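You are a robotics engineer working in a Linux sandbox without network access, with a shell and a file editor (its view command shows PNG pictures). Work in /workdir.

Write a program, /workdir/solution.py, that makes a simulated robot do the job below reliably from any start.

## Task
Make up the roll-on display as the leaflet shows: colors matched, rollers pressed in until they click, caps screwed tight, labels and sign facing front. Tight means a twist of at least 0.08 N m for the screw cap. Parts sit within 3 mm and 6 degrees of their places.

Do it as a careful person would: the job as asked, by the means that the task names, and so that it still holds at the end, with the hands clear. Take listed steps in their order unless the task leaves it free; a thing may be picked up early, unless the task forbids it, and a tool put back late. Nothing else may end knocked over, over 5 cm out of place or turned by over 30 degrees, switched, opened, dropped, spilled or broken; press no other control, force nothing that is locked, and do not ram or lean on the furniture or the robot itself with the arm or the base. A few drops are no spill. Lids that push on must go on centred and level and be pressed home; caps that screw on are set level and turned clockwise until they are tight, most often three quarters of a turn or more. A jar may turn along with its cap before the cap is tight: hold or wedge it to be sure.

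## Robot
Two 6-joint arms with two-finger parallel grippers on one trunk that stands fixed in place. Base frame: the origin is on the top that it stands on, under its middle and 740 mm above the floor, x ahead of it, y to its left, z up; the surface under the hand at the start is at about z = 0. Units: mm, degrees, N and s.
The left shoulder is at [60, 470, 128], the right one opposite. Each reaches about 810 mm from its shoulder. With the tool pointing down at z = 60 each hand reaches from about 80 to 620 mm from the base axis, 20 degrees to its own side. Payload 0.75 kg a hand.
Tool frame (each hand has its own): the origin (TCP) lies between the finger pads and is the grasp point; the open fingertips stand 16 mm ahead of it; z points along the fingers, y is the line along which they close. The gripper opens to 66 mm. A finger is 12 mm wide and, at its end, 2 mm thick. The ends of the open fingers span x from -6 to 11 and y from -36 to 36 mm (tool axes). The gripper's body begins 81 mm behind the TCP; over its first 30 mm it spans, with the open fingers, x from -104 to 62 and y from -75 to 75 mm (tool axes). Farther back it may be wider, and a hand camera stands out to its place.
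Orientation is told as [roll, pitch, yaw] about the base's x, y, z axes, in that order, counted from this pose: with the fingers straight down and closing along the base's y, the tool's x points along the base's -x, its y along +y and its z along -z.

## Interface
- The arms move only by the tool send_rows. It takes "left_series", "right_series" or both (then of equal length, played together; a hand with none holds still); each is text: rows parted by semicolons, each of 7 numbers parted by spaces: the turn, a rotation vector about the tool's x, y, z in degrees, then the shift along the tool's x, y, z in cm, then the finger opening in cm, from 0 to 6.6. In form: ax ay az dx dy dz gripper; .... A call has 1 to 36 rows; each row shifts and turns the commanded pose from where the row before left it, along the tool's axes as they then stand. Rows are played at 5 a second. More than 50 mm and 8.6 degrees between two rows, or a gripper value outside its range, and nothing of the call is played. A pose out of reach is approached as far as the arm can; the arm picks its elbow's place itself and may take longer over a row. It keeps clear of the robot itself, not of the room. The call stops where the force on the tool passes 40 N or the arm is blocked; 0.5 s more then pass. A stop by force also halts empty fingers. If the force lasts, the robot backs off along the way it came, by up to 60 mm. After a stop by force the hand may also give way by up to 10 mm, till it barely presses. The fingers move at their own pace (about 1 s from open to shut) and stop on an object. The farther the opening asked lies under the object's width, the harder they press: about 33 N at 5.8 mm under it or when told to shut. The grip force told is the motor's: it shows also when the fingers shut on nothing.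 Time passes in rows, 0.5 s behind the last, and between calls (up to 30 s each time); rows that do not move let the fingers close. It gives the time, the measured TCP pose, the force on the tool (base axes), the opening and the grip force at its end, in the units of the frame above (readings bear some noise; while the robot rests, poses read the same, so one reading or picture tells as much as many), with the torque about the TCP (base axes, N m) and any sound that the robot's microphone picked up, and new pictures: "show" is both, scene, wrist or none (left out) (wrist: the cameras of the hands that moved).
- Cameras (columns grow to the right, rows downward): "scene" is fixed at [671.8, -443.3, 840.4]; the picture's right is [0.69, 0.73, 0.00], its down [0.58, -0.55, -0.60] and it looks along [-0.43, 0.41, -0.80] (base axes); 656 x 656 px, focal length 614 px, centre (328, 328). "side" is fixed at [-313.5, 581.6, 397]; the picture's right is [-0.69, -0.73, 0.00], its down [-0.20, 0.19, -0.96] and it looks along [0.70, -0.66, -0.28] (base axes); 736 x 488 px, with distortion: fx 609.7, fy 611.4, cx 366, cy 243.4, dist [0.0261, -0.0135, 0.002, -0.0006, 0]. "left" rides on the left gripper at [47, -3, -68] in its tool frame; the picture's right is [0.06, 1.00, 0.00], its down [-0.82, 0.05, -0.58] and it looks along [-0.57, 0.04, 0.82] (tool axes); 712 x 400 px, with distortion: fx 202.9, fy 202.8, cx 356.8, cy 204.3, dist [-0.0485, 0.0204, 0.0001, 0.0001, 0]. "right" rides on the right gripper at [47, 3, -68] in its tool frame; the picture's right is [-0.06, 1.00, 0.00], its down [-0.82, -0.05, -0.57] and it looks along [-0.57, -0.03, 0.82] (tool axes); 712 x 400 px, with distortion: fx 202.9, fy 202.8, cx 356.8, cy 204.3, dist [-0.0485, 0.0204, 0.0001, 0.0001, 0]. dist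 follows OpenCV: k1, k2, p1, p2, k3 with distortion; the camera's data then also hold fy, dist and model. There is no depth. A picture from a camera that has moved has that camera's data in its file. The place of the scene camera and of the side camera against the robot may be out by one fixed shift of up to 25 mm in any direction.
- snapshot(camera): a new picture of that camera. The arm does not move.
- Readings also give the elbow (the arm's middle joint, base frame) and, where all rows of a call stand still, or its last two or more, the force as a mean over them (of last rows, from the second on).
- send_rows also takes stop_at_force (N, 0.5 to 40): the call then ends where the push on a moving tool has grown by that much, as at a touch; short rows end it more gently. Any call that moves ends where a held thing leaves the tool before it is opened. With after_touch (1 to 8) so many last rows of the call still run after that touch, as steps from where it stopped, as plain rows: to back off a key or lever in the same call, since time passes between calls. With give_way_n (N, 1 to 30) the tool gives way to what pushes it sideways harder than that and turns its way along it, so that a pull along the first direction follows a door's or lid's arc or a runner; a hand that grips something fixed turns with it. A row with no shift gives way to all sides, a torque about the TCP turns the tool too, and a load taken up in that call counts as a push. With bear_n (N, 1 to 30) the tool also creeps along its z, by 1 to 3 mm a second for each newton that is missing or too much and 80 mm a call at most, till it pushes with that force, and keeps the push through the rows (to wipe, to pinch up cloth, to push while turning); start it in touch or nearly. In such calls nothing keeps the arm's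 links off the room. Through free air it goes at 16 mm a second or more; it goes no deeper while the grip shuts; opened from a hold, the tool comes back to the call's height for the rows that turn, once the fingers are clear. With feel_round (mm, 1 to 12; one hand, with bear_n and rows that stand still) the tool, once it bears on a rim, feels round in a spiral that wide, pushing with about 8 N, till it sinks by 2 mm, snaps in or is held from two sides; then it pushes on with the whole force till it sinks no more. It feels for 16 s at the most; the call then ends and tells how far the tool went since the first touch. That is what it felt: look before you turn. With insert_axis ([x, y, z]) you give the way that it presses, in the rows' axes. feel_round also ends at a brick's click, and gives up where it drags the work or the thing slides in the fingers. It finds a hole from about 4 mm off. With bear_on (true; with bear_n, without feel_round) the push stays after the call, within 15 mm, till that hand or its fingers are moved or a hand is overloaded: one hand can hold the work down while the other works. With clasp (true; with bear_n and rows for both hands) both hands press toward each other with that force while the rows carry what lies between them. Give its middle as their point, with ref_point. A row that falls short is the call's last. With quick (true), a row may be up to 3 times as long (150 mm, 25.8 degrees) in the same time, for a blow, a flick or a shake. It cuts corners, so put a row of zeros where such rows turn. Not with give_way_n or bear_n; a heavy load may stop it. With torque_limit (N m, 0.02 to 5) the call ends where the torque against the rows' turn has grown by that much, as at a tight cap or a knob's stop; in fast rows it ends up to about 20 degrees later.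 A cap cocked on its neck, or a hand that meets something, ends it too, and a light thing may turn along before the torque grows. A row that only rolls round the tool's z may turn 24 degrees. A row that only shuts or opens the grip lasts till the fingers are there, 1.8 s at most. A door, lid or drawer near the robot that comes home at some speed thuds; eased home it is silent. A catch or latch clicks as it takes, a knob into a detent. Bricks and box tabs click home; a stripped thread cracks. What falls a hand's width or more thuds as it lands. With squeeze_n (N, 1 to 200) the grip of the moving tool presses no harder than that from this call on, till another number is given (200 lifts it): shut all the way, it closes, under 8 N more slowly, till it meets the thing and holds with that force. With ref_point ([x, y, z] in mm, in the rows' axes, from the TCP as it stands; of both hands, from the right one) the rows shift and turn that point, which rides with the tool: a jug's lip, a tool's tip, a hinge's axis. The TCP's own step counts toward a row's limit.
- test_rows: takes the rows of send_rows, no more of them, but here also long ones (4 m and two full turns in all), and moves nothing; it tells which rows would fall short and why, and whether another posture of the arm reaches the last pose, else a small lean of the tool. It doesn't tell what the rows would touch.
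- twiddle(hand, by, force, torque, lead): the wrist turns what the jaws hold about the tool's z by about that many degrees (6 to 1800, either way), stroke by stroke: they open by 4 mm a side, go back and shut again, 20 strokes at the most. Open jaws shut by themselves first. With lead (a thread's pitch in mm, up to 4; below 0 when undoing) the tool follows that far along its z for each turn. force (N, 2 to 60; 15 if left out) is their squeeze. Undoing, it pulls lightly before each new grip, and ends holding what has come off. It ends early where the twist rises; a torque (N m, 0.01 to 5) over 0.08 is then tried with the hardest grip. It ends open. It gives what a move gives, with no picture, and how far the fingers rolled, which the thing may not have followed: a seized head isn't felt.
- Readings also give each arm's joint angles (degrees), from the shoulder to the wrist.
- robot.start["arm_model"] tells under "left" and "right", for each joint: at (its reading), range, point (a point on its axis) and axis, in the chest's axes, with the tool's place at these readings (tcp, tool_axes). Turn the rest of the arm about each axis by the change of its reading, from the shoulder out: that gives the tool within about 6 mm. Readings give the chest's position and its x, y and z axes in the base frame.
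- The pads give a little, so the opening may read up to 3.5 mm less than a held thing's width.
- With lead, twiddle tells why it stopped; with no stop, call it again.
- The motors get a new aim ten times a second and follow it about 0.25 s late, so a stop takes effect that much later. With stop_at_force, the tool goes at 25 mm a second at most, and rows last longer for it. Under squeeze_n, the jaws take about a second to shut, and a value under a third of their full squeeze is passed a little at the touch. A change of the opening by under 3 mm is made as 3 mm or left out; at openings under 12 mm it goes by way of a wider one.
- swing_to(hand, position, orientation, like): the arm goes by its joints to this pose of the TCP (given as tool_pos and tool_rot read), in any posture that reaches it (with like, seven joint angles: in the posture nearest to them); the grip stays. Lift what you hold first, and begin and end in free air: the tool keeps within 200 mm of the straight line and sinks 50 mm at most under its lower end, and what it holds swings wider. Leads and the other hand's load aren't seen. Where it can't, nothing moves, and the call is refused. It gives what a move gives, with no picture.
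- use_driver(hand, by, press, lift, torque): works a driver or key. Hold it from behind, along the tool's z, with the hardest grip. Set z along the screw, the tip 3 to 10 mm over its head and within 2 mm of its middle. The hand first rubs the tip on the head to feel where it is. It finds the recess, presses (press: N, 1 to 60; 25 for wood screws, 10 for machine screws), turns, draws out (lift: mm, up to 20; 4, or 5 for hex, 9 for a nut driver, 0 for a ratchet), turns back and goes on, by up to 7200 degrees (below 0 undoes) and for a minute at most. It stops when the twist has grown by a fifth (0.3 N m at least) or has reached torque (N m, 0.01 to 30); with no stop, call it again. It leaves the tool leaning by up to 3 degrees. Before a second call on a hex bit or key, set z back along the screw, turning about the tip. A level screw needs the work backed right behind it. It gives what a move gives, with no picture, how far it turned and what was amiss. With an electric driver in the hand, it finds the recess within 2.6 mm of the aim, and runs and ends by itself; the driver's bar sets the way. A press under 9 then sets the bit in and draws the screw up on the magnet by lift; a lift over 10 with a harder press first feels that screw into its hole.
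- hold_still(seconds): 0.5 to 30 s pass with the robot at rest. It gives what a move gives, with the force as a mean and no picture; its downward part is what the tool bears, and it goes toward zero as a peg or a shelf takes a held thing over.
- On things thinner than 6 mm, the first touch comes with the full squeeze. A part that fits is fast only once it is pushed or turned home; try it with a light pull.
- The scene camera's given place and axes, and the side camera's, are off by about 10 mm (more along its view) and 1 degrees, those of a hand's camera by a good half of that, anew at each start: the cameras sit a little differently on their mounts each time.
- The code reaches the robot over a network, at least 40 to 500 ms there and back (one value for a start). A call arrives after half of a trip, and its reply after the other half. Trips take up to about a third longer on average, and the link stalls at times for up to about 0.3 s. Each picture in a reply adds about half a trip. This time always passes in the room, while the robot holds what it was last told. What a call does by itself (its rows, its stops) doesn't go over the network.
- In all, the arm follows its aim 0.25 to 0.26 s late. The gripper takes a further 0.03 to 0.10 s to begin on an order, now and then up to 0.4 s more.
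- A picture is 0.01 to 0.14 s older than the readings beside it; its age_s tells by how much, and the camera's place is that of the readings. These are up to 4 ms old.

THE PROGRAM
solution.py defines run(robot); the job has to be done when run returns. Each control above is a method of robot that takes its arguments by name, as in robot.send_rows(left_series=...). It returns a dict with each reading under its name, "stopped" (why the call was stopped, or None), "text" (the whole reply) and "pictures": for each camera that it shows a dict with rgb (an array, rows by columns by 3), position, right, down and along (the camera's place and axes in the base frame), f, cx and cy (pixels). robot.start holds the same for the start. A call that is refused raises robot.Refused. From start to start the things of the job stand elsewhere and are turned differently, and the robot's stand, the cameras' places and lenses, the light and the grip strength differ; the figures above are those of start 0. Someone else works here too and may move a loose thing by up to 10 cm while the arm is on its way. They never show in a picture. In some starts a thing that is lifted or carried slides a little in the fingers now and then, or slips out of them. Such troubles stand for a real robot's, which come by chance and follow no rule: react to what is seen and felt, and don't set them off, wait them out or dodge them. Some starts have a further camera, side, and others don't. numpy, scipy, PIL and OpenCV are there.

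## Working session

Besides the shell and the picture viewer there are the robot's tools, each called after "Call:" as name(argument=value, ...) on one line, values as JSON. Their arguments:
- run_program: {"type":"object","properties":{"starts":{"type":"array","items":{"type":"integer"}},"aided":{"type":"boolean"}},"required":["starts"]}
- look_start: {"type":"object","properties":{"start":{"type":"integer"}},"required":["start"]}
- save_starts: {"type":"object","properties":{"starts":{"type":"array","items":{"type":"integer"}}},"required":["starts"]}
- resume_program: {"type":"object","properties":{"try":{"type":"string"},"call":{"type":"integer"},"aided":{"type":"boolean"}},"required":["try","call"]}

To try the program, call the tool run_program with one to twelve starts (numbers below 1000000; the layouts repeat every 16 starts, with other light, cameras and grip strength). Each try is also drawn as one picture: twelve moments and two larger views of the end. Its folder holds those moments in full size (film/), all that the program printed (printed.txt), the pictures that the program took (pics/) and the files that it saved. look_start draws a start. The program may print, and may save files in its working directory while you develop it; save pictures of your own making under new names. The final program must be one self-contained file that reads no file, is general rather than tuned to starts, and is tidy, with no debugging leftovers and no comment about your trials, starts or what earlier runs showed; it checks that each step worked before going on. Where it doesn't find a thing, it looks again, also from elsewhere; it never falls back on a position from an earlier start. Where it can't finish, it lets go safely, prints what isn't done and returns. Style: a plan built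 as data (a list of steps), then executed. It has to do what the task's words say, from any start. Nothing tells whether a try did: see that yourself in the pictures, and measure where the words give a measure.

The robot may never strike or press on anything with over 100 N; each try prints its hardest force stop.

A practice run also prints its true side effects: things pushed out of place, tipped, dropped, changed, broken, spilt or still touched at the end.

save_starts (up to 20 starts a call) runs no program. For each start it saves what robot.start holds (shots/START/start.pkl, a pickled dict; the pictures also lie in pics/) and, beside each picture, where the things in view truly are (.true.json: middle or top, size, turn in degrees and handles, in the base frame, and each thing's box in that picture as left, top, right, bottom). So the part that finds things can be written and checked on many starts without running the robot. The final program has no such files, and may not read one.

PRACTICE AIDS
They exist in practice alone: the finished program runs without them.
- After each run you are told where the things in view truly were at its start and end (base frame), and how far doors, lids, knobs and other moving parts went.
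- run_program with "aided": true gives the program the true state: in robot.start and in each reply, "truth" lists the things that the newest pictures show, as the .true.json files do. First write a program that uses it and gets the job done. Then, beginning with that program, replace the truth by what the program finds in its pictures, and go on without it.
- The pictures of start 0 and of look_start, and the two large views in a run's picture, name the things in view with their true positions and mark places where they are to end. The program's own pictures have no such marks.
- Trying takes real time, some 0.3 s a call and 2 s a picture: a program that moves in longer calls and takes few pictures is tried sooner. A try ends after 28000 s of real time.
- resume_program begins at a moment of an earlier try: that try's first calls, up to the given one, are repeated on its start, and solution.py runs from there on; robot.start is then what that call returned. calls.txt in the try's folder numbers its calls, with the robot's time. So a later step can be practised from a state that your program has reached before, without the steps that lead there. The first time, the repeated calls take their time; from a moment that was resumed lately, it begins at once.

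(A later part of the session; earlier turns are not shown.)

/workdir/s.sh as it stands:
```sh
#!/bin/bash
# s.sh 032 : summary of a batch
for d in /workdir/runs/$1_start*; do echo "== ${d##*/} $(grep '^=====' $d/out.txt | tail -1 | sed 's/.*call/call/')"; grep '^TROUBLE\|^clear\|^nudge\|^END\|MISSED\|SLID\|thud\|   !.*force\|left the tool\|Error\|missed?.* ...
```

```bash
cd /workdir && ./s.sh 040 130
```

```text
== 040_start40 call 1135 wall 1406
1  MISSED the hole rose plug
1 missed? juniper plug True
1 TROUBLE press in the juniper roller | the juniper plug has left its place
2  MISSED the hole juniper plug
1 END []
== 040_start41 call 1307 wall 1376
1 clear? rose plug inf
1 clear? orange plug inf
1 nudge orange plug left 0.2 [1. 0.3 0. ] [ 0.1 -0.2 -1. ] [472.3 13.8 30.5]
1 missed? lavender plug True
1 TROUBLE press in the lavender roller | the lavender plug has left its place
2  MISSED the hole rose plug
1 END []
== 040_start42 call 1221 wall 1383
1 clear? juniper plug inf
1 nudge juniper plug left -0.9 [-0.5 -0.9 0. ] [ 0.4 -0.3 -0.9] [ 303.7 -121.5 24.8]
1 TROUBLE stand the lavender bottle in its pocket | the lavender bottle has left its place
1  MISSED the hole orange bottle
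2  MISSED the hole lemon bottle
1 missed? lemon plug True
1 TROUBLE press in the lemon roller | the lemon plug has left its place
1  SLID
1 END []
== 040_start43 call 1292 wall 1430
2  SLID
1 missed? mint plug True
1 TROUBLE press in the mint roller | the mint plug has left its place
1  MISSED the hole lemon cap
1 END []
== 040_start44 call 1227 wall 1481
1 clear? rose plug inf
1 nudge rose plug left 2.2 [-0.9 0.5 0. ] [-0.1 -0.2 -1. ] [402.4 158.9 23.8]
1 missed? lavender plug True
1 missed? rose plug True
1 TROUBLE press in the rose roller | the rose plug has left its place
1 TROUBLE screw on the lavender cap | the lavender cap has left its place
1  SLID
1  MISSED the hole lavender cap
2  MISSED the hole sign
1 END []
== 040_start45 call 1174 wall 1353
1  SLID
2  MISSED the hole mint plug
2  MISSED the hole juniper plug
1 TROUBLE screw on the lavender cap | the lavender cap has left its place
1 END []
== 040_start46 call 1374 wall 1635
1 clear? orange plug inf
1 clear? mint plug inf
1  MISSED the hole lavender bottle
1  MISSED the hole mint bottle
1 missed? rose cap True
1 TROUBLE screw on the rose cap | the rose cap has left its place
1  SLID
1 nudge rose cap right 5.5 [-0.7 0.7 0. ] [-0.5 -0.5 -0.7] [ 226. -540.5 22.4]
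1 nudge rose cap right 7.3 [-0.3 1. 0. ] [-0.7 -0.3 -0.7] [ 204.1 -547.1 22.9]
5 TROUBLE screw on the rose cap | the right arm falls short
1 END []
== 040_start47 call 1268 wall 1540
4  SLID
1 TROUBLE press in the lemon roller | the lemon plug has left its place
1 TROUBLE press in the mint roller | the left arm falls short
1 nudge juniper plug right -2.8 [0. 1. 0.] [-0. -0.5 -0.9] [ 451.7 -159. 23.4]
2  MISSED the hole juniper plug
3 TROUBLE press in the lemon roller | the grip on the lemon plug is not right
1 nudge lemon plug right 10.8 [-0.9 -0.5 0. ] [ 0. 0. -1.] [ 233.4 -149.8 33.6]
2  MISSED the hole lemon plug
1 END []
== 040_start48 call 1246 wall 1404
1 TROUBLE stand the lavender bottle in its pocket | the lavender bottle has left its place
2  MISSED the hole orange bottle
1 TROUBLE press in the orange roller | the orange plug has left its place
1 nudge juniper plug left 0.6 [0.9 0.5 0. ] [-0.2 -0.1 -1. ] [423.4 90.4 25.4]
1 TROUBLE screw on the orange cap | the orange cap has left its place
1 END []
== 040_start49 call 1319 wall 1566
1  MISSED the hole rose bottle
1  MISSED the hole orange bottle
1 TROUBLE stand the orange bottle in its pocket | the orange bottle does not go down into its pocket
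1  MISSED the hole juniper bottle
1  MISSED the hole orange plug
1  SLID
1  MISSED the hole lemon cap
1 END []
== 040_start50 call 1173 wall 1333
3  MISSED the hole mint bottle
1 TROUBLE stand the juniper bottle in its pocket | the juniper bottle has left its place
1 END []
== 040_start55 call 1220 wall 1337
1 missed? lavender plug True
1 TROUBLE press in the lavender roller | the lavender plug has left its place
1  MISSED the hole lavender cap
1 END []
```

View /workdir/runs/040_start46/film.png

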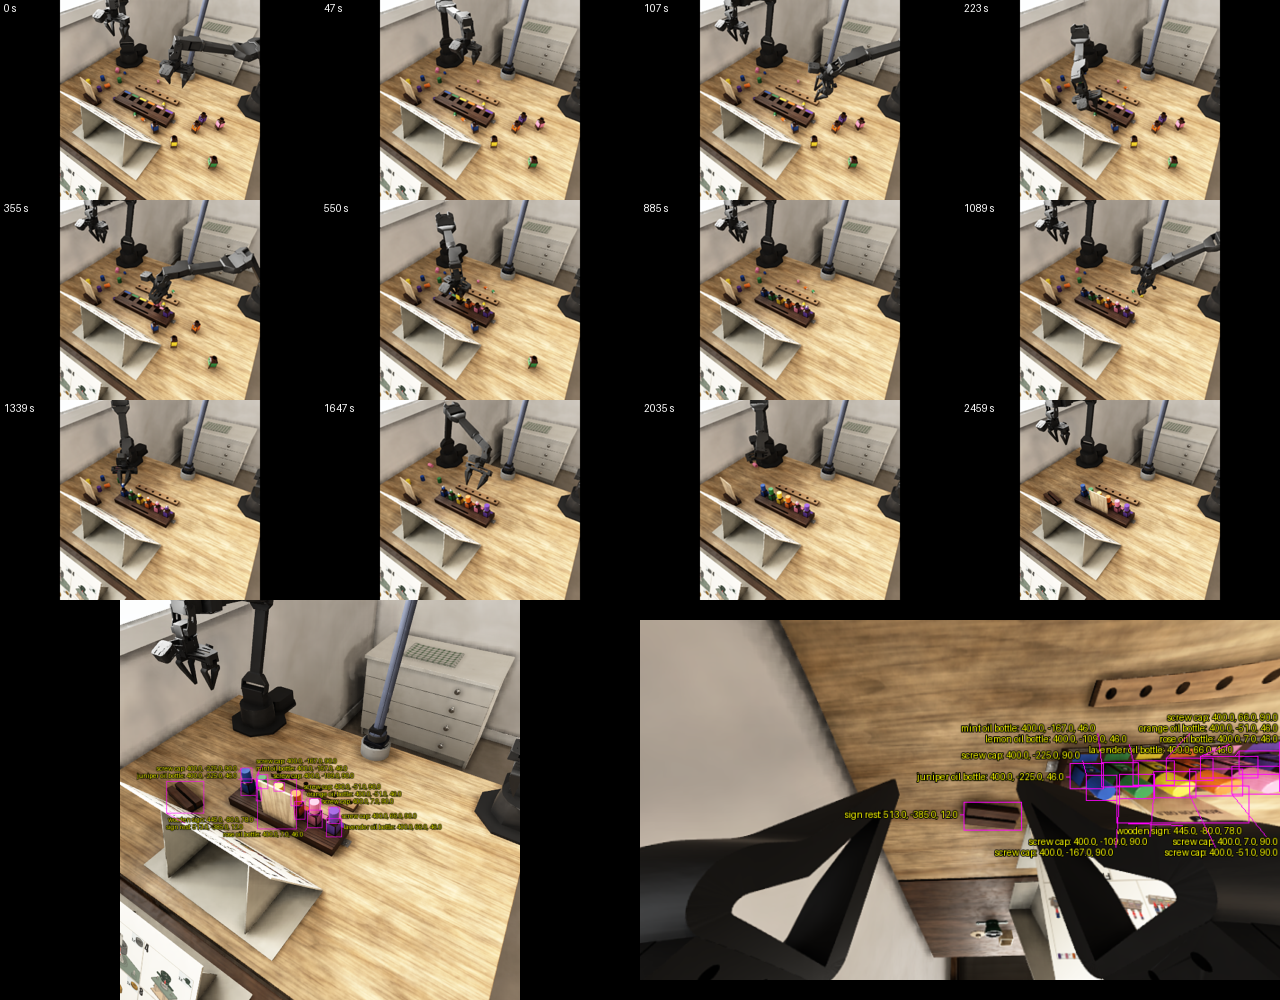

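```bash
cd /workdir && cat src/70_handling.py | head -330
```

```text
# ---------------------------------------------------------------------------- grasps and transfers

SPINS = spin(Z, np.arange(24) * 15 * DEG)
PADS = shift(PAD_X, 0, FINGERTIP - 6)
HOVER, NUDGE = 42.0, 24.0


class Grips:
    """The ways to hold a part: tool poses in its frame, with tilts, widths and costs.

    A place gives the pads' contact (x, z) on the part, its depth behind the fingertips, a cost and
    the tilts. Where a length is given, the part may also be pinched by its ends.
    """

    def __init__(self, width, places, spins=range(24), length=None):
        rows = [(shift(x, 0, z) @ tool_pose((0, 0, 0), 0, tilt * DEG) @ shift(-PAD_X, 0, depth - FINGERTIP),
                 tilt, depth, width, cost) for x, z, depth, cost, tilts in places for tilt in tilts]
        rows += [(shift(z=length / 2) @ spin(X, side * np.pi / 2) @ pose(FINGERS_DOWN)
                  @ shift(-PAD_X, 0, 6 - FINGERTIP), 90, 6, length, 4) for side in (1, -1) if length]
        self.poses, self.tilts, self.depths, self.widths, self.costs = map(np.array, zip(*rows))
        self.spins, self.openings = np.isin(np.arange(24), spins), self.widths + np.where(self.depths < 3, 4, 6.5)


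COARSE, FINE = (-105, -90, -75, *range(0, 121, 15)), range(-110, 121, 10)
GRIPS = {'bottle': Grips(30, [(0, 38, 7, 0, COARSE), (0, 51, 6, .8, COARSE)], (0, 6, 12, 18)),
         'plug': Grips(17.5, [(0, 17, 6.5, 0, FINE), (0, 17, 4, 1.5, FINE)]
                       + [(x, 19.5, 2.2, 7, (-10, 0, 10)) for x in (0, -3, 3)], length=27),
         'cap': Grips(27, [(0, 22, 9, 0, FINE), (0, 22, 5, 1.5, FINE),
                           (0, 12, 7, 3, (-150, -135, 135, 150))], length=34),
         'sign': Grips(6, [(-37, 122, 6, 0, range(-10, 61, 10))], (6, 18))}


class Leg:
    """One carry: the arm, the grip's number and pose in the part's frame, and the part's two poses."""

    def __init__(self, cost, arm, number, grip, source, target):
        self.cost, self.arm, self.number, self.grip = cost, arm, number, grip
        self.source, self.target = source, target


class Handling(Workplace):
    """Examines, picks up, carries and sets down any part."""

    def hold_costs(self, arm, part, T, things, hover=HOVER):
        """Cost of holding a part at a pose, for each grip and spin; infinite where it can't be done."""
        grips = GRIPS[part.kind]
        tools = T @ SPINS @ grips.poses[:, None]
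        costs = np.full(tools.shape[:2], np.inf)
        for opening in set(grips.openings):
            good = (grips.spins & (grips.openings == opening)[:, None] & (tools[..., 2, 2] < .2)
                    & (np.abs(tools[..., 2, 1]) < .3))
            q = arm.ik(tools[good])
            q = np.stack([q] + [arm.ik(shift(z=h) @ tools[good], q) for h in (hover / 3, hover)], 1)
            good[good] = reached = ~np.isnan(q).any((1, 2))
            q, own = q[reached], tools[good]
            gaps = arm_clearance(arm, q, opening, things[1:]).min(1)
            above_table = clearance(carried(own, hand_balls(opening)), things[:1])
            too_near = (gaps < (.8 if opening > grips.widths.min() + 5 else -.6)) | (above_table < 0)
            costs[good] = (posture_cost(q).max(1) + 2 * np.abs(q[:, 0] - q[:, 2]).max(1) ** 2
                           + 3 * np.abs(own[:, 2, 1]) + .8 * angle_between(own[:, :3, 2], -Z) ** 2
                           + sum(3 * ((own[:, :3, :3] * F[:3, :3]).sum((1, 2)) > 2.85) for F in part.failed_at)
                           + np.where(too_near, np.inf, 6 / (np.maximum(gaps, 0) + 1))
                           + np.maximum(25 - base_gap(arm, own), 0) ** 2 / 80)
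        return costs

    @staticmethod
    def best_leg(arm, part, source, source_costs, target, target_costs):
        """The cheapest grip for both ends; a round part may be spun on the way."""
        grips = GRIPS[part.kind]
        if not grips.spins.all():
            total = source_costs + target_costs + grips.costs[:, None]
            g, s = np.unravel_index(total.argmin(), total.shape)
            return Leg(total[g, s], arm, g, SPINS[s] @ grips.poses[g], source, target)
        total = source_costs.min(1) + target_costs.min(1) + grips.costs
        g = total.argmin()
        return Leg(total[g], arm, g, grips.poses[g],
                   source @ SPINS[source_costs[g].argmin()], target @ SPINS[target_costs[g].argmin()])

    def free_spots(self, part, things):
        """Free places on the table, those in easy reach of both arms first."""
        spots = level_grid(np.arange(100, 420, 20.0), np.arange(-400, 401, 20.0), 0).reshape(-1, 3)
        room = clearance(np.c_[spots + Z * 12, np.zeros(len(spots))][:, None], things[1:])
        costs = (40 / np.maximum(room, 1) + np.abs(spots[:, 1]) / 90 + 150 / spots[:, 0]
                 + norm(spots - part.middle) / 600)
        off_row, chosen = (np.abs(apply(inv(self.rack), spots)[:, :2]) > (100, 250)).any(1), []
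        for k in np.argsort(costs):
            if room[k] > 32 and off_row[k] and all(norm(spots[k] - other) > 45 for other in chosen):
                chosen.append(spots[k])
        return chosen

    def lift_for(self, part, T):
        """How high a part must rise to come clear of what it stands in."""
        return HOVER + 16 * (self.ground(T[:3, 3]) == POCKET_FLOOR and T[2, 3] < RACK_TOP)

    def can_carry(self, part, leg, things):
        ends = [leg.arm.ik(shift(z=self.lift_for(part, T)) @ T @ leg.grip) for T in (leg.source, leg.target)]
        with contextlib.suppress(NoWay):
            return not np.isnan(ends).any() and self.carrying_route(
                leg.arm, *ends, part, inv(leg.grip), GRIPS[part.kind].widths[leg.number], things, False)

    def plan_transfer(self, part, goal, liking=0.0, away_from=None, without=()):
        """The first leg of the best way to the goal, and whether it is the only one.

        liking holds an extra cost at the goal for each grip. Without a goal, any free spot will do
        that isn't near the place to keep away from.
        """
        things = self.obstacles(without=[part, *without])
        first = {arm: self.hold_costs(arm, part, part.pose, things, self.lift_for(part, part.pose))
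                 for arm in self.arms}
        if not any(np.isfinite(costs).any() for costs in first.values()):
            raise NoWay(f'no grip on the {part.name} was found')
        best, direct = (np.inf, None), False
        if goal is not None:
            last = {arm: self.hold_costs(arm, part, goal, things, self.lift_for(part, goal))
                    + np.reshape(liking, (-1, 1)) for arm in self.arms}
            trial = {arm: costs.copy() for arm, costs in last.items()}
            for _ in range(8):
                leg = min((self.best_leg(arm, part, part.pose, first[arm], goal, trial[arm]) for arm in self.arms),
                          key=lambda leg: leg.cost)
                if np.isfinite(leg.cost) and self.can_carry(part, leg, things):
                    best, direct = (leg.cost, leg), True
                    break
                trial[leg.arm][leg.number] = np.inf
        ways = {'bottle': [(h, way) for h in range(0, 360, 30) for way in {False, is_lying(part.pose)}],
                'sign': []}.get(part.kind, [(0, False)] + [(h, True) for h in range(0, 360, 30)])
        spots = [spot for spot in self.free_spots(part, things) if away_from is None or norm(spot - away_from) > 150]
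        for count, spot in enumerate(spots[:14]):
            if best[0] < 6 + .7 * count + .15 * count ** 2:
                break
            for heading, lying in ways:
                rest = resting(part.kind, *spot[:2], heading * DEG, lying)
                there = {arm: self.hold_costs(arm, part, rest, things) for arm in self.arms}
                leg = min((self.best_leg(arm, part, part.pose, first[arm], rest, there[arm]) for arm in self.arms),
                          key=lambda leg: leg.cost)
                onward = 0 if goal is None else min(
                    self.best_leg(arm, part, rest, there[arm], goal, last[arm]).cost for arm in self.arms)
                cost = 3 + leg.cost + onward + {'cap': (0, 1), 'bottle': (0, 12), 'plug': (3, 0)}[part.kind][int(lying)]
                if cost < best[0] and self.can_carry(part, leg, things):
                    best, direct = (cost, leg), False
        if not np.isfinite(best[0]):
            raise NoWay(f'no way to carry the {part.name} was found')
        leg = best[1]
        note('plan', part.name, leg.arm.name, 'direct' if direct else 'relay', round(best[0], 2), 'grip', leg.number, 'tilts', [round(np.degrees(np.arctan2(-(T @ leg.grip)[2, 0], -(T @ leg.grip)[2, 2]))) for T in (leg.source, leg.target)], leg.target[:3, 3]) #D
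        return leg, direct

    # ------------------------------------------------------------------------ examining

    def search_near(self, views, part):
        """The best score and pose of a part near its known place, in close views."""
        def allowed(place):
            return norm((place - part.middle)[:2]) < 40 and self.may_lie(part, place)

        kind, color = part.kind, part.color
        found = self.search_seat(views, part) + search_part(views, kind, color, self.ground, allowed, True)
        T = fit_part(views, kind, color, part.pose, CLOSE_UP)[0]
        found.append((agreement(views, kind, color, T), T))
        note('locate', part.name, len(views), [(round(s, 2), middle_of(part.kind, T).round(1), is_lying(T)) for s, T in sorted(found, key=lambda f: -f[0])[:2]]) #D
        return max(found, key=lambda option: option[0])

    def look_round(self, part, wish, views):
        """A picture of a part from a direction other than those of some views."""
        return self.look_at(part.middle, lambda d: wish(d) + sum(
            4 * (angle_between(d, view.eye - part.middle) < 25 * DEG) for view in views), [part])

    def locate(self, part):
        """Find a part's exact pose in a close picture, or in two where one leaves doubt."""
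        for _ in range(4):
            part.missed |= part.pose is None
            self.find_missed()
            if part.pose is None:
                raise Trouble(f'the {part.name} is not to be found')
            slant, views = (0 if is_lying(part.pose) else 20 if part.kind == 'cap' else 42) * DEG, []
            for _ in range(2):
                views.append(self.look_round(part, lambda d: 3.5 * np.abs(angle_between(d, Z) - slant), views))
                score, T = self.search_near([clearer(view, part.kind, part.color, part.pose) for view in views], part)
                if score > (.74 if part.kind == 'bottle' else .8) and is_lying(T) == is_lying(part.pose):
                    break
            part.missed = score < .5
            if not part.missed:
                same = norm(middle_of(part.kind, T) - part.middle) < 10
                part.pose, part.views = T, views + part.views[:6] * int(same)
                return
        raise Trouble(f'the {part.name} is not where it seemed to be')

    def locate_sign(self):
        """Find the sign's exact pose, in its holder or in the rack, from two sides of its front."""
        sign = self.sign
        for attempt in range(3):
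            if attempt or self.holder is None:
                self.find_sign([view for arm in self.arms
                                for view in self.survey(arm, SURVEY + SECOND_SURVEY, self.look)])
            rests = [self.holder @ shift(z=SIGN_FOOT) @ way for way in SPINS[::12]] if self.holder is not None else []
            last = self.slot if sign.pose is None else sign.pose
            for sign.pose in sorted(rests + [self.slot], key=lambda T: round(norm(T[:2, 3] - last[:2, 3]))):
                with contextlib.suppress(NoWay):
                    views = [self.look_at(apply(sign.pose, Z * 85), lambda d: 8 * angle_between(d, way),
                                          [sign], distances=(170, 210))
                             for way in np.array([(-1, .6, .7), (-1, -.3, .7)]) @ sign.pose[:3, :3].T]
                    seen = search_sign(views, sign.pose)
                    note('sign', None if seen is None else log6(inv(sign.pose) @ seen) / ([DEG] * 3 + [1] * 3)) #D
                    if seen is not None:
                        sign.pose, sign.missed = seen, False
                        return True
            sign.pose = last
        raise Trouble('the sign is not to be found')

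    def weigh_ends(self, part, aligned):
        """The evidence of the views that have a free sight of the part's nearer end."""
        things, ends = self.obstacles(without=[part]), apply(part.pose, [0 * Z, SHAPES[part.kind].height * Z])
        if part.kind == 'cap':
            aligned = [(view, T) for view, T in aligned if all(
                self.in_sight(view.eye, ends[norm(ends - view.eye).argmin()] + 7 * way, things)
                for way in (X, -X, Y, -Y))]
        return end_evidence(aligned, part.kind, part.color)

    def examine(self, part):
        """Locate a part and look round it till its top is known; tells whether its front is known too."""
        if part.kind == 'sign':
            return self.locate_sign()
        self.locate(part)
        kind, color, views = part.kind, part.color, []
        for doubt in (.9, .9, .9, .9, .5, .2, .2):
            aligned = [(view, fit_part([view], kind, color, part.pose, CLOSE_UP)[0]) for view in part.views]
            evidence = np.inf
            if is_lying(part.pose) or kind == 'cap':
                evidence = self.weigh_ends(part, aligned)
                note('end', round(evidence, 2)) #D
            if evidence < -doubt:
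                part.pose = fit_part(part.views[:1], kind, color, turned_round(kind, part.pose), CLOSE_UP)[0]
                if kind == 'bottle':
                    continue
            if abs(evidence) <= doubt:
                wanted = np.array([Z, Z] if kind == 'bottle' else [part.pose[:3, 2], -part.pose[:3, 2]])
            elif kind != 'bottle':
                return True
            else:
                shares = logo_shares(aligned, color)
                note('logo', shares) #D
                unseen = np.isnan(shares)
                if np.nan_to_num(shares).max() > .35 or unseen.sum() == 1:
                    part.pose = part.pose @ Bottle.sides[np.where(unseen, .35, shares).argmax()]
                    return True
                if is_lying(part.pose):
                    return False
                wanted = -(part.pose @ Bottle.sides)[unseen | ~unseen.any(), :3, 0]
            views.append(self.look_round(part, lambda d: -5 * np.clip(d @ wanted.T, 0, .65).sum(1), views))
            part.views.append(views[-1])
        raise Trouble(f'it is not clear which way the {part.name} faces')

    def refit(self, view, part, T, spread, frame=None):
        """A part's pose fitted near T, or None where the view doesn't show it there."""
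        if part.kind == 'sign':
            T, count = fit_pose([view], measure_sign, T, T, SIGN_EDGE_ON, (4, 2, 1.2))
            note('  refit sign', count) #D
            return T if count >= 12 else None
        kind = 'head' if part.kind == 'plug' and self.on_bottle(part) else part.kind
        view = clearer(view, kind, part.color, T)
        T, count = fit_part([view], kind, part.color, T, spread, frame)
        score = agreement([view], kind, part.color, T)
        note('  refit', part.name, count, round(score, 2)) #D
        return T if score > (.35 if count >= 12 else .7) else None

    # ------------------------------------------------------------------------ picking

    def widest_opening(self, arm, part, T, width):
        """The opening that leaves the fingers the most room between a part and its neighbors."""
        tools, things = pose(place=np.outer((0, HOVER / 3, HOVER), Z)) @ T, self.obstacles(arm, [part])[1:]
        extras = np.array([20, 16, 12, 9, 6.5, 5, 4])
        gaps = [clearance(carried(tools, hand_balls(width + extra)), things).min() for extra in extras]
        return width + extras[np.minimum(gaps, extras / 2).argmax()]

    def check_heading(self, part, view, T):
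        """See from close by that a lying part points the way that its grip was planned for."""
        kind, color, planned = part.kind, part.color, part.pose
        if agreement([view], kind, color, T) < .72:
            score, other = self.search_near([view], part)
            T = other if score > agreement([view], kind, color, T) + .1 else T
        evidence = self.weigh_ends(part, [(view, T)])
        note('  hover end', round(evidence, 1)) #D
        if evidence < -1.3 or angle_between(T[:3, 2], planned[:3, 2]) > 14 * DEG:
            part.pose, part.views = T, [view]
            raise Trouble(f'the {part.name} lies otherwise than it seemed to')

    def close_in(self, arm, part, source, grip, width, hover=HOVER):
        """Bring the open fingers round a part, looking at it on the way down; gives its pose."""
        self.make_room(arm)
        opening = width and self.widest_opening(arm, part, source @ grip, width)
        arm.fingers(min(opening, arm.grip))
        self.travel(arm, self.reach(arm, arm.leaned(shift(z=hover) @ source @ grip, 12), arm.ik(source @ grip)))
        if opening > arm.grip:
            arm.fingers(opening)
        for height in (hover, 20):
            arm.settle(arm.leaned(shift(z=height) @ source @ grip, 12), 1.5, 2.5)
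            view = self.look(arm)
            seen = self.refit(view, part, source, CLOSE_UP)
            if seen is None or norm(seen[:3, 3] - source[:3, 3]) > 12:
                part.missed = True
                raise Trouble(f'the {part.name} has left its place')
            if any(other.missed and norm(other.middle - part.middle) < 260 for other in self.lying_about()):
                raise Trouble('something nearby has been moved')
            if height == hover and part.kind != 'sign' and is_lying(seen):
                self.check_heading(part, view, seen)
            note('  hover', log6(seen @ inv(source))[:3] / DEG, seen[:3, 3] - source[:3, 3]) #D
            part.pose = source = seen
        goal = arm.leaned(source @ grip, 6)
        arm.settle(arm.leaned(shift(z=14) @ goal, 6), 1.0, 2.5, PADS[:3, 3])
        in_air = arm.force[2]
        arm.move(goal, 10)
        arm.settle(goal, 1.2, 1.2, PADS[:3, 3], 3)
        if arm.force[2] - in_air > 9:  # the fingertips press on something, and would drag on it as they shut
            note('  RELIEF', arm.force) #D
            arm.follow([arm.q])
        note('  at', log6(inv(goal) @ arm.tool)[:3] / DEG, (arm.tool @ PADS - goal @ PADS)[:3, 3], arm.tool[2, 3]) #D
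        return source

    def pick(self, part, leg):
        """Take a part as planned and lift it."""
        arm, width = leg.arm, GRIPS[part.kind].widths[leg.number]
        part.failed_at.append(leg.source @ leg.grip)
        source = self.close_in(arm, part, leg.source, leg.grip, width)
        arm.fingers(0)
        note('  shut', arm.opening, arm.reply[arm.name + '_finger_force']) #D
        off = log6(inv(arm.tool @ PADS) @ source @ leg.grip @ PADS) * [0, 1, 0, 1, 0, 1]
        arm.held, arm.source, arm.width = part, source, width
        arm.grasp = PADS @ exp6(off) @ inv(PADS) @ inv(leg.grip)
        part.seated, part.views = False, []
        if abs(arm.opening - width + 1) > 3.5:
            self.let_go(arm, source)
```

```bash
cd /workdir && cat src/70_handling.py | tail -n +331
```

```text
            raise Trouble(f'the grip on the {part.name} is not right')
        part.failed_at.pop()
        arm.move(arm.leaned(shift(z=self.lift_for(part, source)) @ source @ leg.grip, 12), 12)
        self.check_grasp(arm, self.look(arm))

    def check_grasp(self, arm, view):
        """Measure how the part lies in the fingers now; it may have slid or turned."""
        part, T, pads = arm.held, arm.tool @ arm.grasp, arm.tool @ PADS
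        if arm.opening < arm.width / 3:
            raise Trouble(f'the {part.name} slipped out of the fingers')
        if part.kind == 'bottle' and arm.opening < 2 * NECK.radius + 3:
            arm.grasp = arm.grasp @ shift(z=apply(inv(T), pads[:3, 3])[2] - NECK.height)
            raise Trouble(f'the {part.name} has slid down and hangs by its neck')
        if part is self.sign:
            seen = fit_pose([view], measure_sign, T, pads, SIGN_IN_HAND, (3, 2, 1.2))[0]
        else:
            seen = self.fit_in_hand(view, part, T, pads)
            aside = apply(inv(pads), apply(seen, np.clip(apply(inv(seen), pads[:3, 3]), 0, None) * Z))[1]
            seen = pads @ shift(y=np.clip(aside, -.6, .6) - aside) @ inv(pads) @ seen
        change = log6(inv(pads) @ seen @ inv(T) @ pads) #D
        note('  in hand', change[:3] / DEG, change[3:], arm.opening) #D
        arm.grasp = inv(arm.tool) @ seen
        if abs(arm.opening - arm.width + 1) > 4:
            raise Trouble(f'the {part.name} slid in the fingers')

    @staticmethod
    def fit_in_hand(view, part, T, pads):
        """A held part's pose: near T, or wherever it has slid or turned to between the pads."""
        def measure(view, now, reach):
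            return joined(measure_outline(view, kind, color, now, reach),
                          *[measure_silhouette(view, SHAPES[kind], now, min(reach, 3))] * (kind in SEATS))

        def score(now):
            return max(overlap(shown, kind, color, now)[0] for shown in views)

        kind, color, half = part.kind, part.color, SHAPES[part.kind].height / 2
        view = clearer(view, kind, color, T)
        views = [view, view.shaded(pads[:3, 3], color)] if kind in SEATS else [view]
        eye = apply(inv(pads), view.eye)
        seen, close = (fit_pose([view], measure, T, pads @ spin(Y, np.arctan(eye[0] / eye[2])), IN_HAND, reaches)[0]
                       for reaches in ((5, 2.5, 1.2, 1), (1, 1, 1)))
        if score(close) > score(seen) + .015:  # the wider search may have taken a mirrored color for the part's
            seen = close
        note('  held', [round(overlap(shown, kind, color, seen)[0], 2) for shown in views], len(measure(view, seen, 1)[0])) #D
        if score(seen) > .72 and norm(seen[:3, 3] - T[:3, 3]) < 2.5:
            return seen
        options = [(score(seen) + .02, seen)]
        for turn in np.arange(-60, 61, 15) * DEG:
            moves = [pads @ exp6(np.array([0, turn, 0, x * half, 0, z * half])) @ inv(pads) @ T
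                     for x in np.linspace(-.8, .8, 9) for z in np.linspace(-.4, 1.1, 11)]
            seen, count = fit_pose([view], measure, max(moves, key=score), pads, SLIPPED, (8, 4, 2, 1, 1))
            if count >= 12 and clearance(np.r_[pads[:3, 3], 0][None], part.blocks(seen)) < 3:
                options.append((score(seen) - .25 * angle_between(seen[:3, 2], T[:3, 2]), seen))
        best, seen = max(options, key=lambda option: option[0])
        note('  SLID', round(best, 2)) #D
        if best < .45:
            raise Trouble(f'the {part.name} is not seen in the fingers')
        return seen

    # ------------------------------------------------------------------------ placing

    @staticmethod
    def reach(arm, T, near=None):
        q = arm.ik(T, None if near is None or np.isnan(near).any() else near)
        if np.isnan(q).any():
            raise NoWay(f'the {arm.name} arm cannot reach the place')
        return q

    def carry(self, arm, target, height):
        """Bring the held part over its target, and look how it lies in the fingers."""
        tool = target @ inv(arm.grasp)
        self.travel(arm, self.reach(arm, arm.leaned(shift(z=height) @ tool, 12), arm.ik(tool)))
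        view = self.look(arm)
        self.check_grasp(arm, view)
        return view

    @staticmethod
    def steer(arm, target, across=.7, along=1.5):
        """Bring the held part to a pose, minding its foot under the pads."""
        foot = apply(inv(arm.grasp), PADS[:3, 3]) * [1, 1, 0]
        arm.settle(target @ inv(arm.grasp), across, along, apply(arm.grasp, foot))

    def withdraw(self, arm, part, width):
        """Open the fingers a little and lift the hand off."""
        tool = arm.tool
        arm.fingers(max(self.widest_opening(arm, part, tool, width), arm.opening + 6))
        arm.move(arm.leaned(shift(z=20) @ tool, 12), 8)
        arm.move(arm.leaned(shift(z=HOVER) @ tool, 12), 12)

    def let_go(self, arm, T):
        part, arm.held = arm.held, None
        part.pose = T
        self.withdraw(arm, part, arm.width)

    @staticmethod
    def touch_down(arm, target, above, below):
        """Lower the held part in small steps till it rests on something; gives its height over the target."""
        start = arm.force[2]
        for height in np.arange(above, -below - .1, -2.5):
            arm.move(shift(z=height) @ target @ inv(arm.grasp), 6)
            reached = (arm.tool @ arm.grasp)[2, 3] - target[2, 3]
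            note('  touch', height, (arm.tool @ arm.grasp)[:3, 3] - target[:3, 3], arm.force) #D
            if reached - height > 3 or arm.force[2] - start > 9:
                arm.follow([arm.q])
                break
        return reached

    def set_down(self, arm, target, above=3):
        """Lower the held part on to a level place, from some height on gently, and let go."""
        self.steer(arm, shift(z=above + 6) @ target, 2.5, 2.5)
        self.touch_down(arm, target, above, 7)
        self.let_go(arm, target)

    def relay(self, part, leg):
        """Move a part to a free spot."""
        self.pick(part, leg)
        self.carry(leg.arm, leg.target, HOVER)
        self.set_down(leg.arm, leg.target)

    def nudge(self, part):
        """Roll or slide a lying part away from what it lies against, with the closed fingertips."""
        shape, things, options = SHAPES[part.kind], self.obstacles(without=[part]), []
        bite, lift, tilt, roll, flip = (grid.ravel() for grid in np.meshgrid(
            (-2, 1.5, 5), (0, shape.radius / 2), np.arange(-60, 61, 15) * DEG, np.arange(0, 31, 10) * DEG, (1, -1)))
        for heading in np.arange(24) * 15 * DEG:
            way = rot(Z * heading) @ X
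            along_way = pose(place=np.outer((0, NUDGE / 2, NUDGE), way)) @ part.pose
            room = clearance(carried(along_way, part.balls()), things[1:])
            if min(room[1:]) < room[0] - .5:
                continue
            along = np.clip(abs(way @ part.pose[:3, 2]), .01, .99)
            back = min(shape.radius / np.sqrt(1 - along ** 2), shape.height / 2 / along)
            tools = (pose(place=part.middle - np.outer(back + 2.3 - bite, way) + np.outer(lift, Z))
                     @ spin(np.cross(Z, way), roll) @ spin(Z, heading + flip * np.pi / 2) @ spin(-Y, tilt)
                     @ pose(FINGERS_DOWN) @ shift(-PAD_X, 0, -FINGERTIP))
            for arm in self.arms:
                q = arm.ik(tools)
                q = np.stack([q] + [arm.ik(pose(place=step) @ tools, q)
                                    for step in (Z * 14, Z * HOVER, way * NUDGE)], 1)
                good = np.flatnonzero(~np.isnan(q).any((1, 2)))
                gaps = arm_clearance(arm, q[good], 0, things).min(1)
                costs = (posture_cost(q[good]).max(1) + (bite / 3 + lift / 3 + 3 * roll + tilt ** 2)[good] + 3 * along
                         + np.where(gaps < .3, np.inf, 6 / (np.maximum(gaps, 0) + 1)) - min(room[2], 30) / 5
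                         + (room[2] < room[0] + 8) * (12 - 5 * way @ unit(arm.shoulder - part.middle)))
                options += [(cost, arm, T, way) for cost, T in zip(costs, tools[good]) if np.isfinite(cost)]
        if not options or not is_lying(part.pose):
            raise NoWay(f'the {part.name} cannot be taken where it lies')
        cost, arm, T, way = min(options, key=lambda option: option[0])
        note('nudge', part.name, arm.name, round(cost, 1), way, T[:3, 2], T[:3, 3]) #D
        grip = inv(part.pose) @ T
        moved = pose(place=way * NUDGE) @ self.close_in(arm, part, part.pose, grip, 0)
        arm.move(arm.leaned(moved @ grip, 6), 4)
        arm.move(arm.leaned(shift(z=HOVER) @ moved @ grip, 12), 12)
        part.pose, part.views = moved, []

    def unblock(self, part, goal):
        """Make room to take a part: move a loose neighbor away, or else nudge the part itself."""
        near = sorted((other for other in self.lying_about() if other is not part and other.kind in SHAPES
                       and not other.seated and not self.on_bottle(other) and norm(other.middle - part.middle) < 170),
                      key=lambda other: norm(other.middle - part.middle))
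        for other, gone in [(other, [other]) for other in near] + [(other, near) for other in near]:
            with contextlib.suppress(NoWay):
                self.plan_transfer(part, goal, without=gone)
                self.examine(other)
                return self.relay(other, self.plan_transfer(other, None, away_from=part.middle)[0])
        if part.kind == 'sign':
            raise NoWay('the sign cannot be taken where it stands')
        self.nudge(part)

    def move_aside(self, part):
        for _ in range(4):
            self.examine(part)
            try:
                leg = self.plan_transfer(part, None)[0]
            except NoWay:
                self.unblock(part, None)
                continue
            return self.relay(part, leg)
        raise Trouble(f'the {part.name} could not be moved aside')

    def fetch(self, part, goal, liking=0.0):
        """Take a part so that it can be set at the goal, by way of a free spot if need be."""
        for _ in range(6):
            wanted = goal if self.examine(part) else None
            try:
                leg, direct = self.plan_transfer(part, wanted, liking)
            except NoWay:
                self.unblock(part, wanted)
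                continue
            if direct:
                self.pick(part, leg)
                return leg
            self.relay(part, leg)
        raise Trouble(f'the {part.name} could not be brought near its place')

    # ------------------------------------------------------------------------ after a trouble

    def places_for(self, arm):
        """Where the held part can be set down in the grip as it is, the best places first."""
        part, things, options = arm.held, self.obstacles(arm), []
        spots = self.free_spots(part, things) if part.kind in SHAPES else []
        for rest in [arm.source] + [resting(part.kind, *spot[:2], heading * DEG, lying)
                                    for spot in spots for heading in range(0, 360, 30) for lying in (False, True)]:
            targets = rest @ SPINS[::{'bottle': 6, 'sign': 24}.get(part.kind, 1)]
            tools = targets @ inv(arm.grasp)
            q = np.stack([arm.ik(shift(z=height) @ tools) for height in (1.5, HOVER)], 1)
            good = ~np.isnan(q).any((1, 2)) & (tools[:, 2, 2] < .2) & (np.abs(tools[:, 2, 1]) < .3)
            cost = norm(rest[:3, 3] - part.middle) / 100 + 6 * (is_lying(rest) != (part.kind == 'plug'))
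            options += [(cost + posture_cost(q[k, 0]), targets[k]) for k in np.flatnonzero(good)
                        if arm_clearance(arm, q[k], arm.opening + 7, things).min() > 0]
        balls = carried(part.pose, part.balls())
        for spot in spots:  # failing those, as it hangs in the fingers
            target = pose(place=spot - part.middle * [1, 1, 0] - Z * (balls[:, 2] - balls[:, 3]).min()) @ part.pose
            q = arm.ik(target @ inv(arm.grasp))
            if not np.isnan(q).any() and arm_clearance(arm, q, arm.opening + 7, things) > 0:
                options.append((20 + norm(spot - part.middle) / 100, target))
        return [target for _, target in sorted(options, key=lambda option: option[0])]

    def put_aside(self, arm):
        """Set down whatever an arm holds on a free spot."""
        part = arm.held
        try:
            self.check_grasp(arm, self.look(arm))
        except Trouble:
            self.note_losses()
        if not arm.held:
            return
        part.pose = arm.tool @ arm.grasp
        for target in self.places_for(arm)[:6]:
            try:
                above = shift(z=self.lift_for(part, target)) @ target @ inv(arm.grasp)
                self.travel(arm, self.reach(arm, arm.leaned(above, 12)))
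            except NoWay:
                continue
            return self.set_down(arm, target, 20)
        raise Trouble(f'there is no place to put the {part.name} down')

    def note_losses(self):
        """Count a part as lost where the fingers that held it have shut."""
        for arm in self.arms:
            part = arm.held
            if part and arm.opening < arm.width / 3:
                part.pose, part.missed, arm.held = arm.tool @ arm.grasp, True, None

    def free_hand(self, arm):
        """Raise a hand well above the table, and set down what it holds."""
        if not arm.held and arm.opening > 3 and arm.grip < arm.opening - 1:
            arm.fingers(min(arm.opening + 8, OPEN))
        low = (arm.tool @ arm.grasp if arm.held else arm.tool)[2, 3]
        wanted = 45 + (self.ground(arm.tool[:3, 3]) if arm.held else 60)
        if self.calibrated and (np.abs(apply(inv(self.rack), arm.tool[:3, 3])[:2]) < (30, 190)).all():
            wanted = max(wanted, 115 if arm.held else 140)
        if low < wanted:
            arm.move(arm.leaned(shift(z=wanted - low) @ arm.tool, 12), 10)
        if arm.held:
            self.put_aside(arm)

    def recover(self):
        """After a trouble: both hands empty and well above the table."""
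        for arm in self.arms:
            for _ in range(3):
                try:
                    arm.call('hold_still', seconds=.5)
                    self.note_losses()
                    self.free_hand(arm)
                    break
                except Trouble as trouble:
                    print(f'Could not free the {arm.name} hand at this try: {trouble}')
                    note('TROUBLE in recovery', trouble) #D
```

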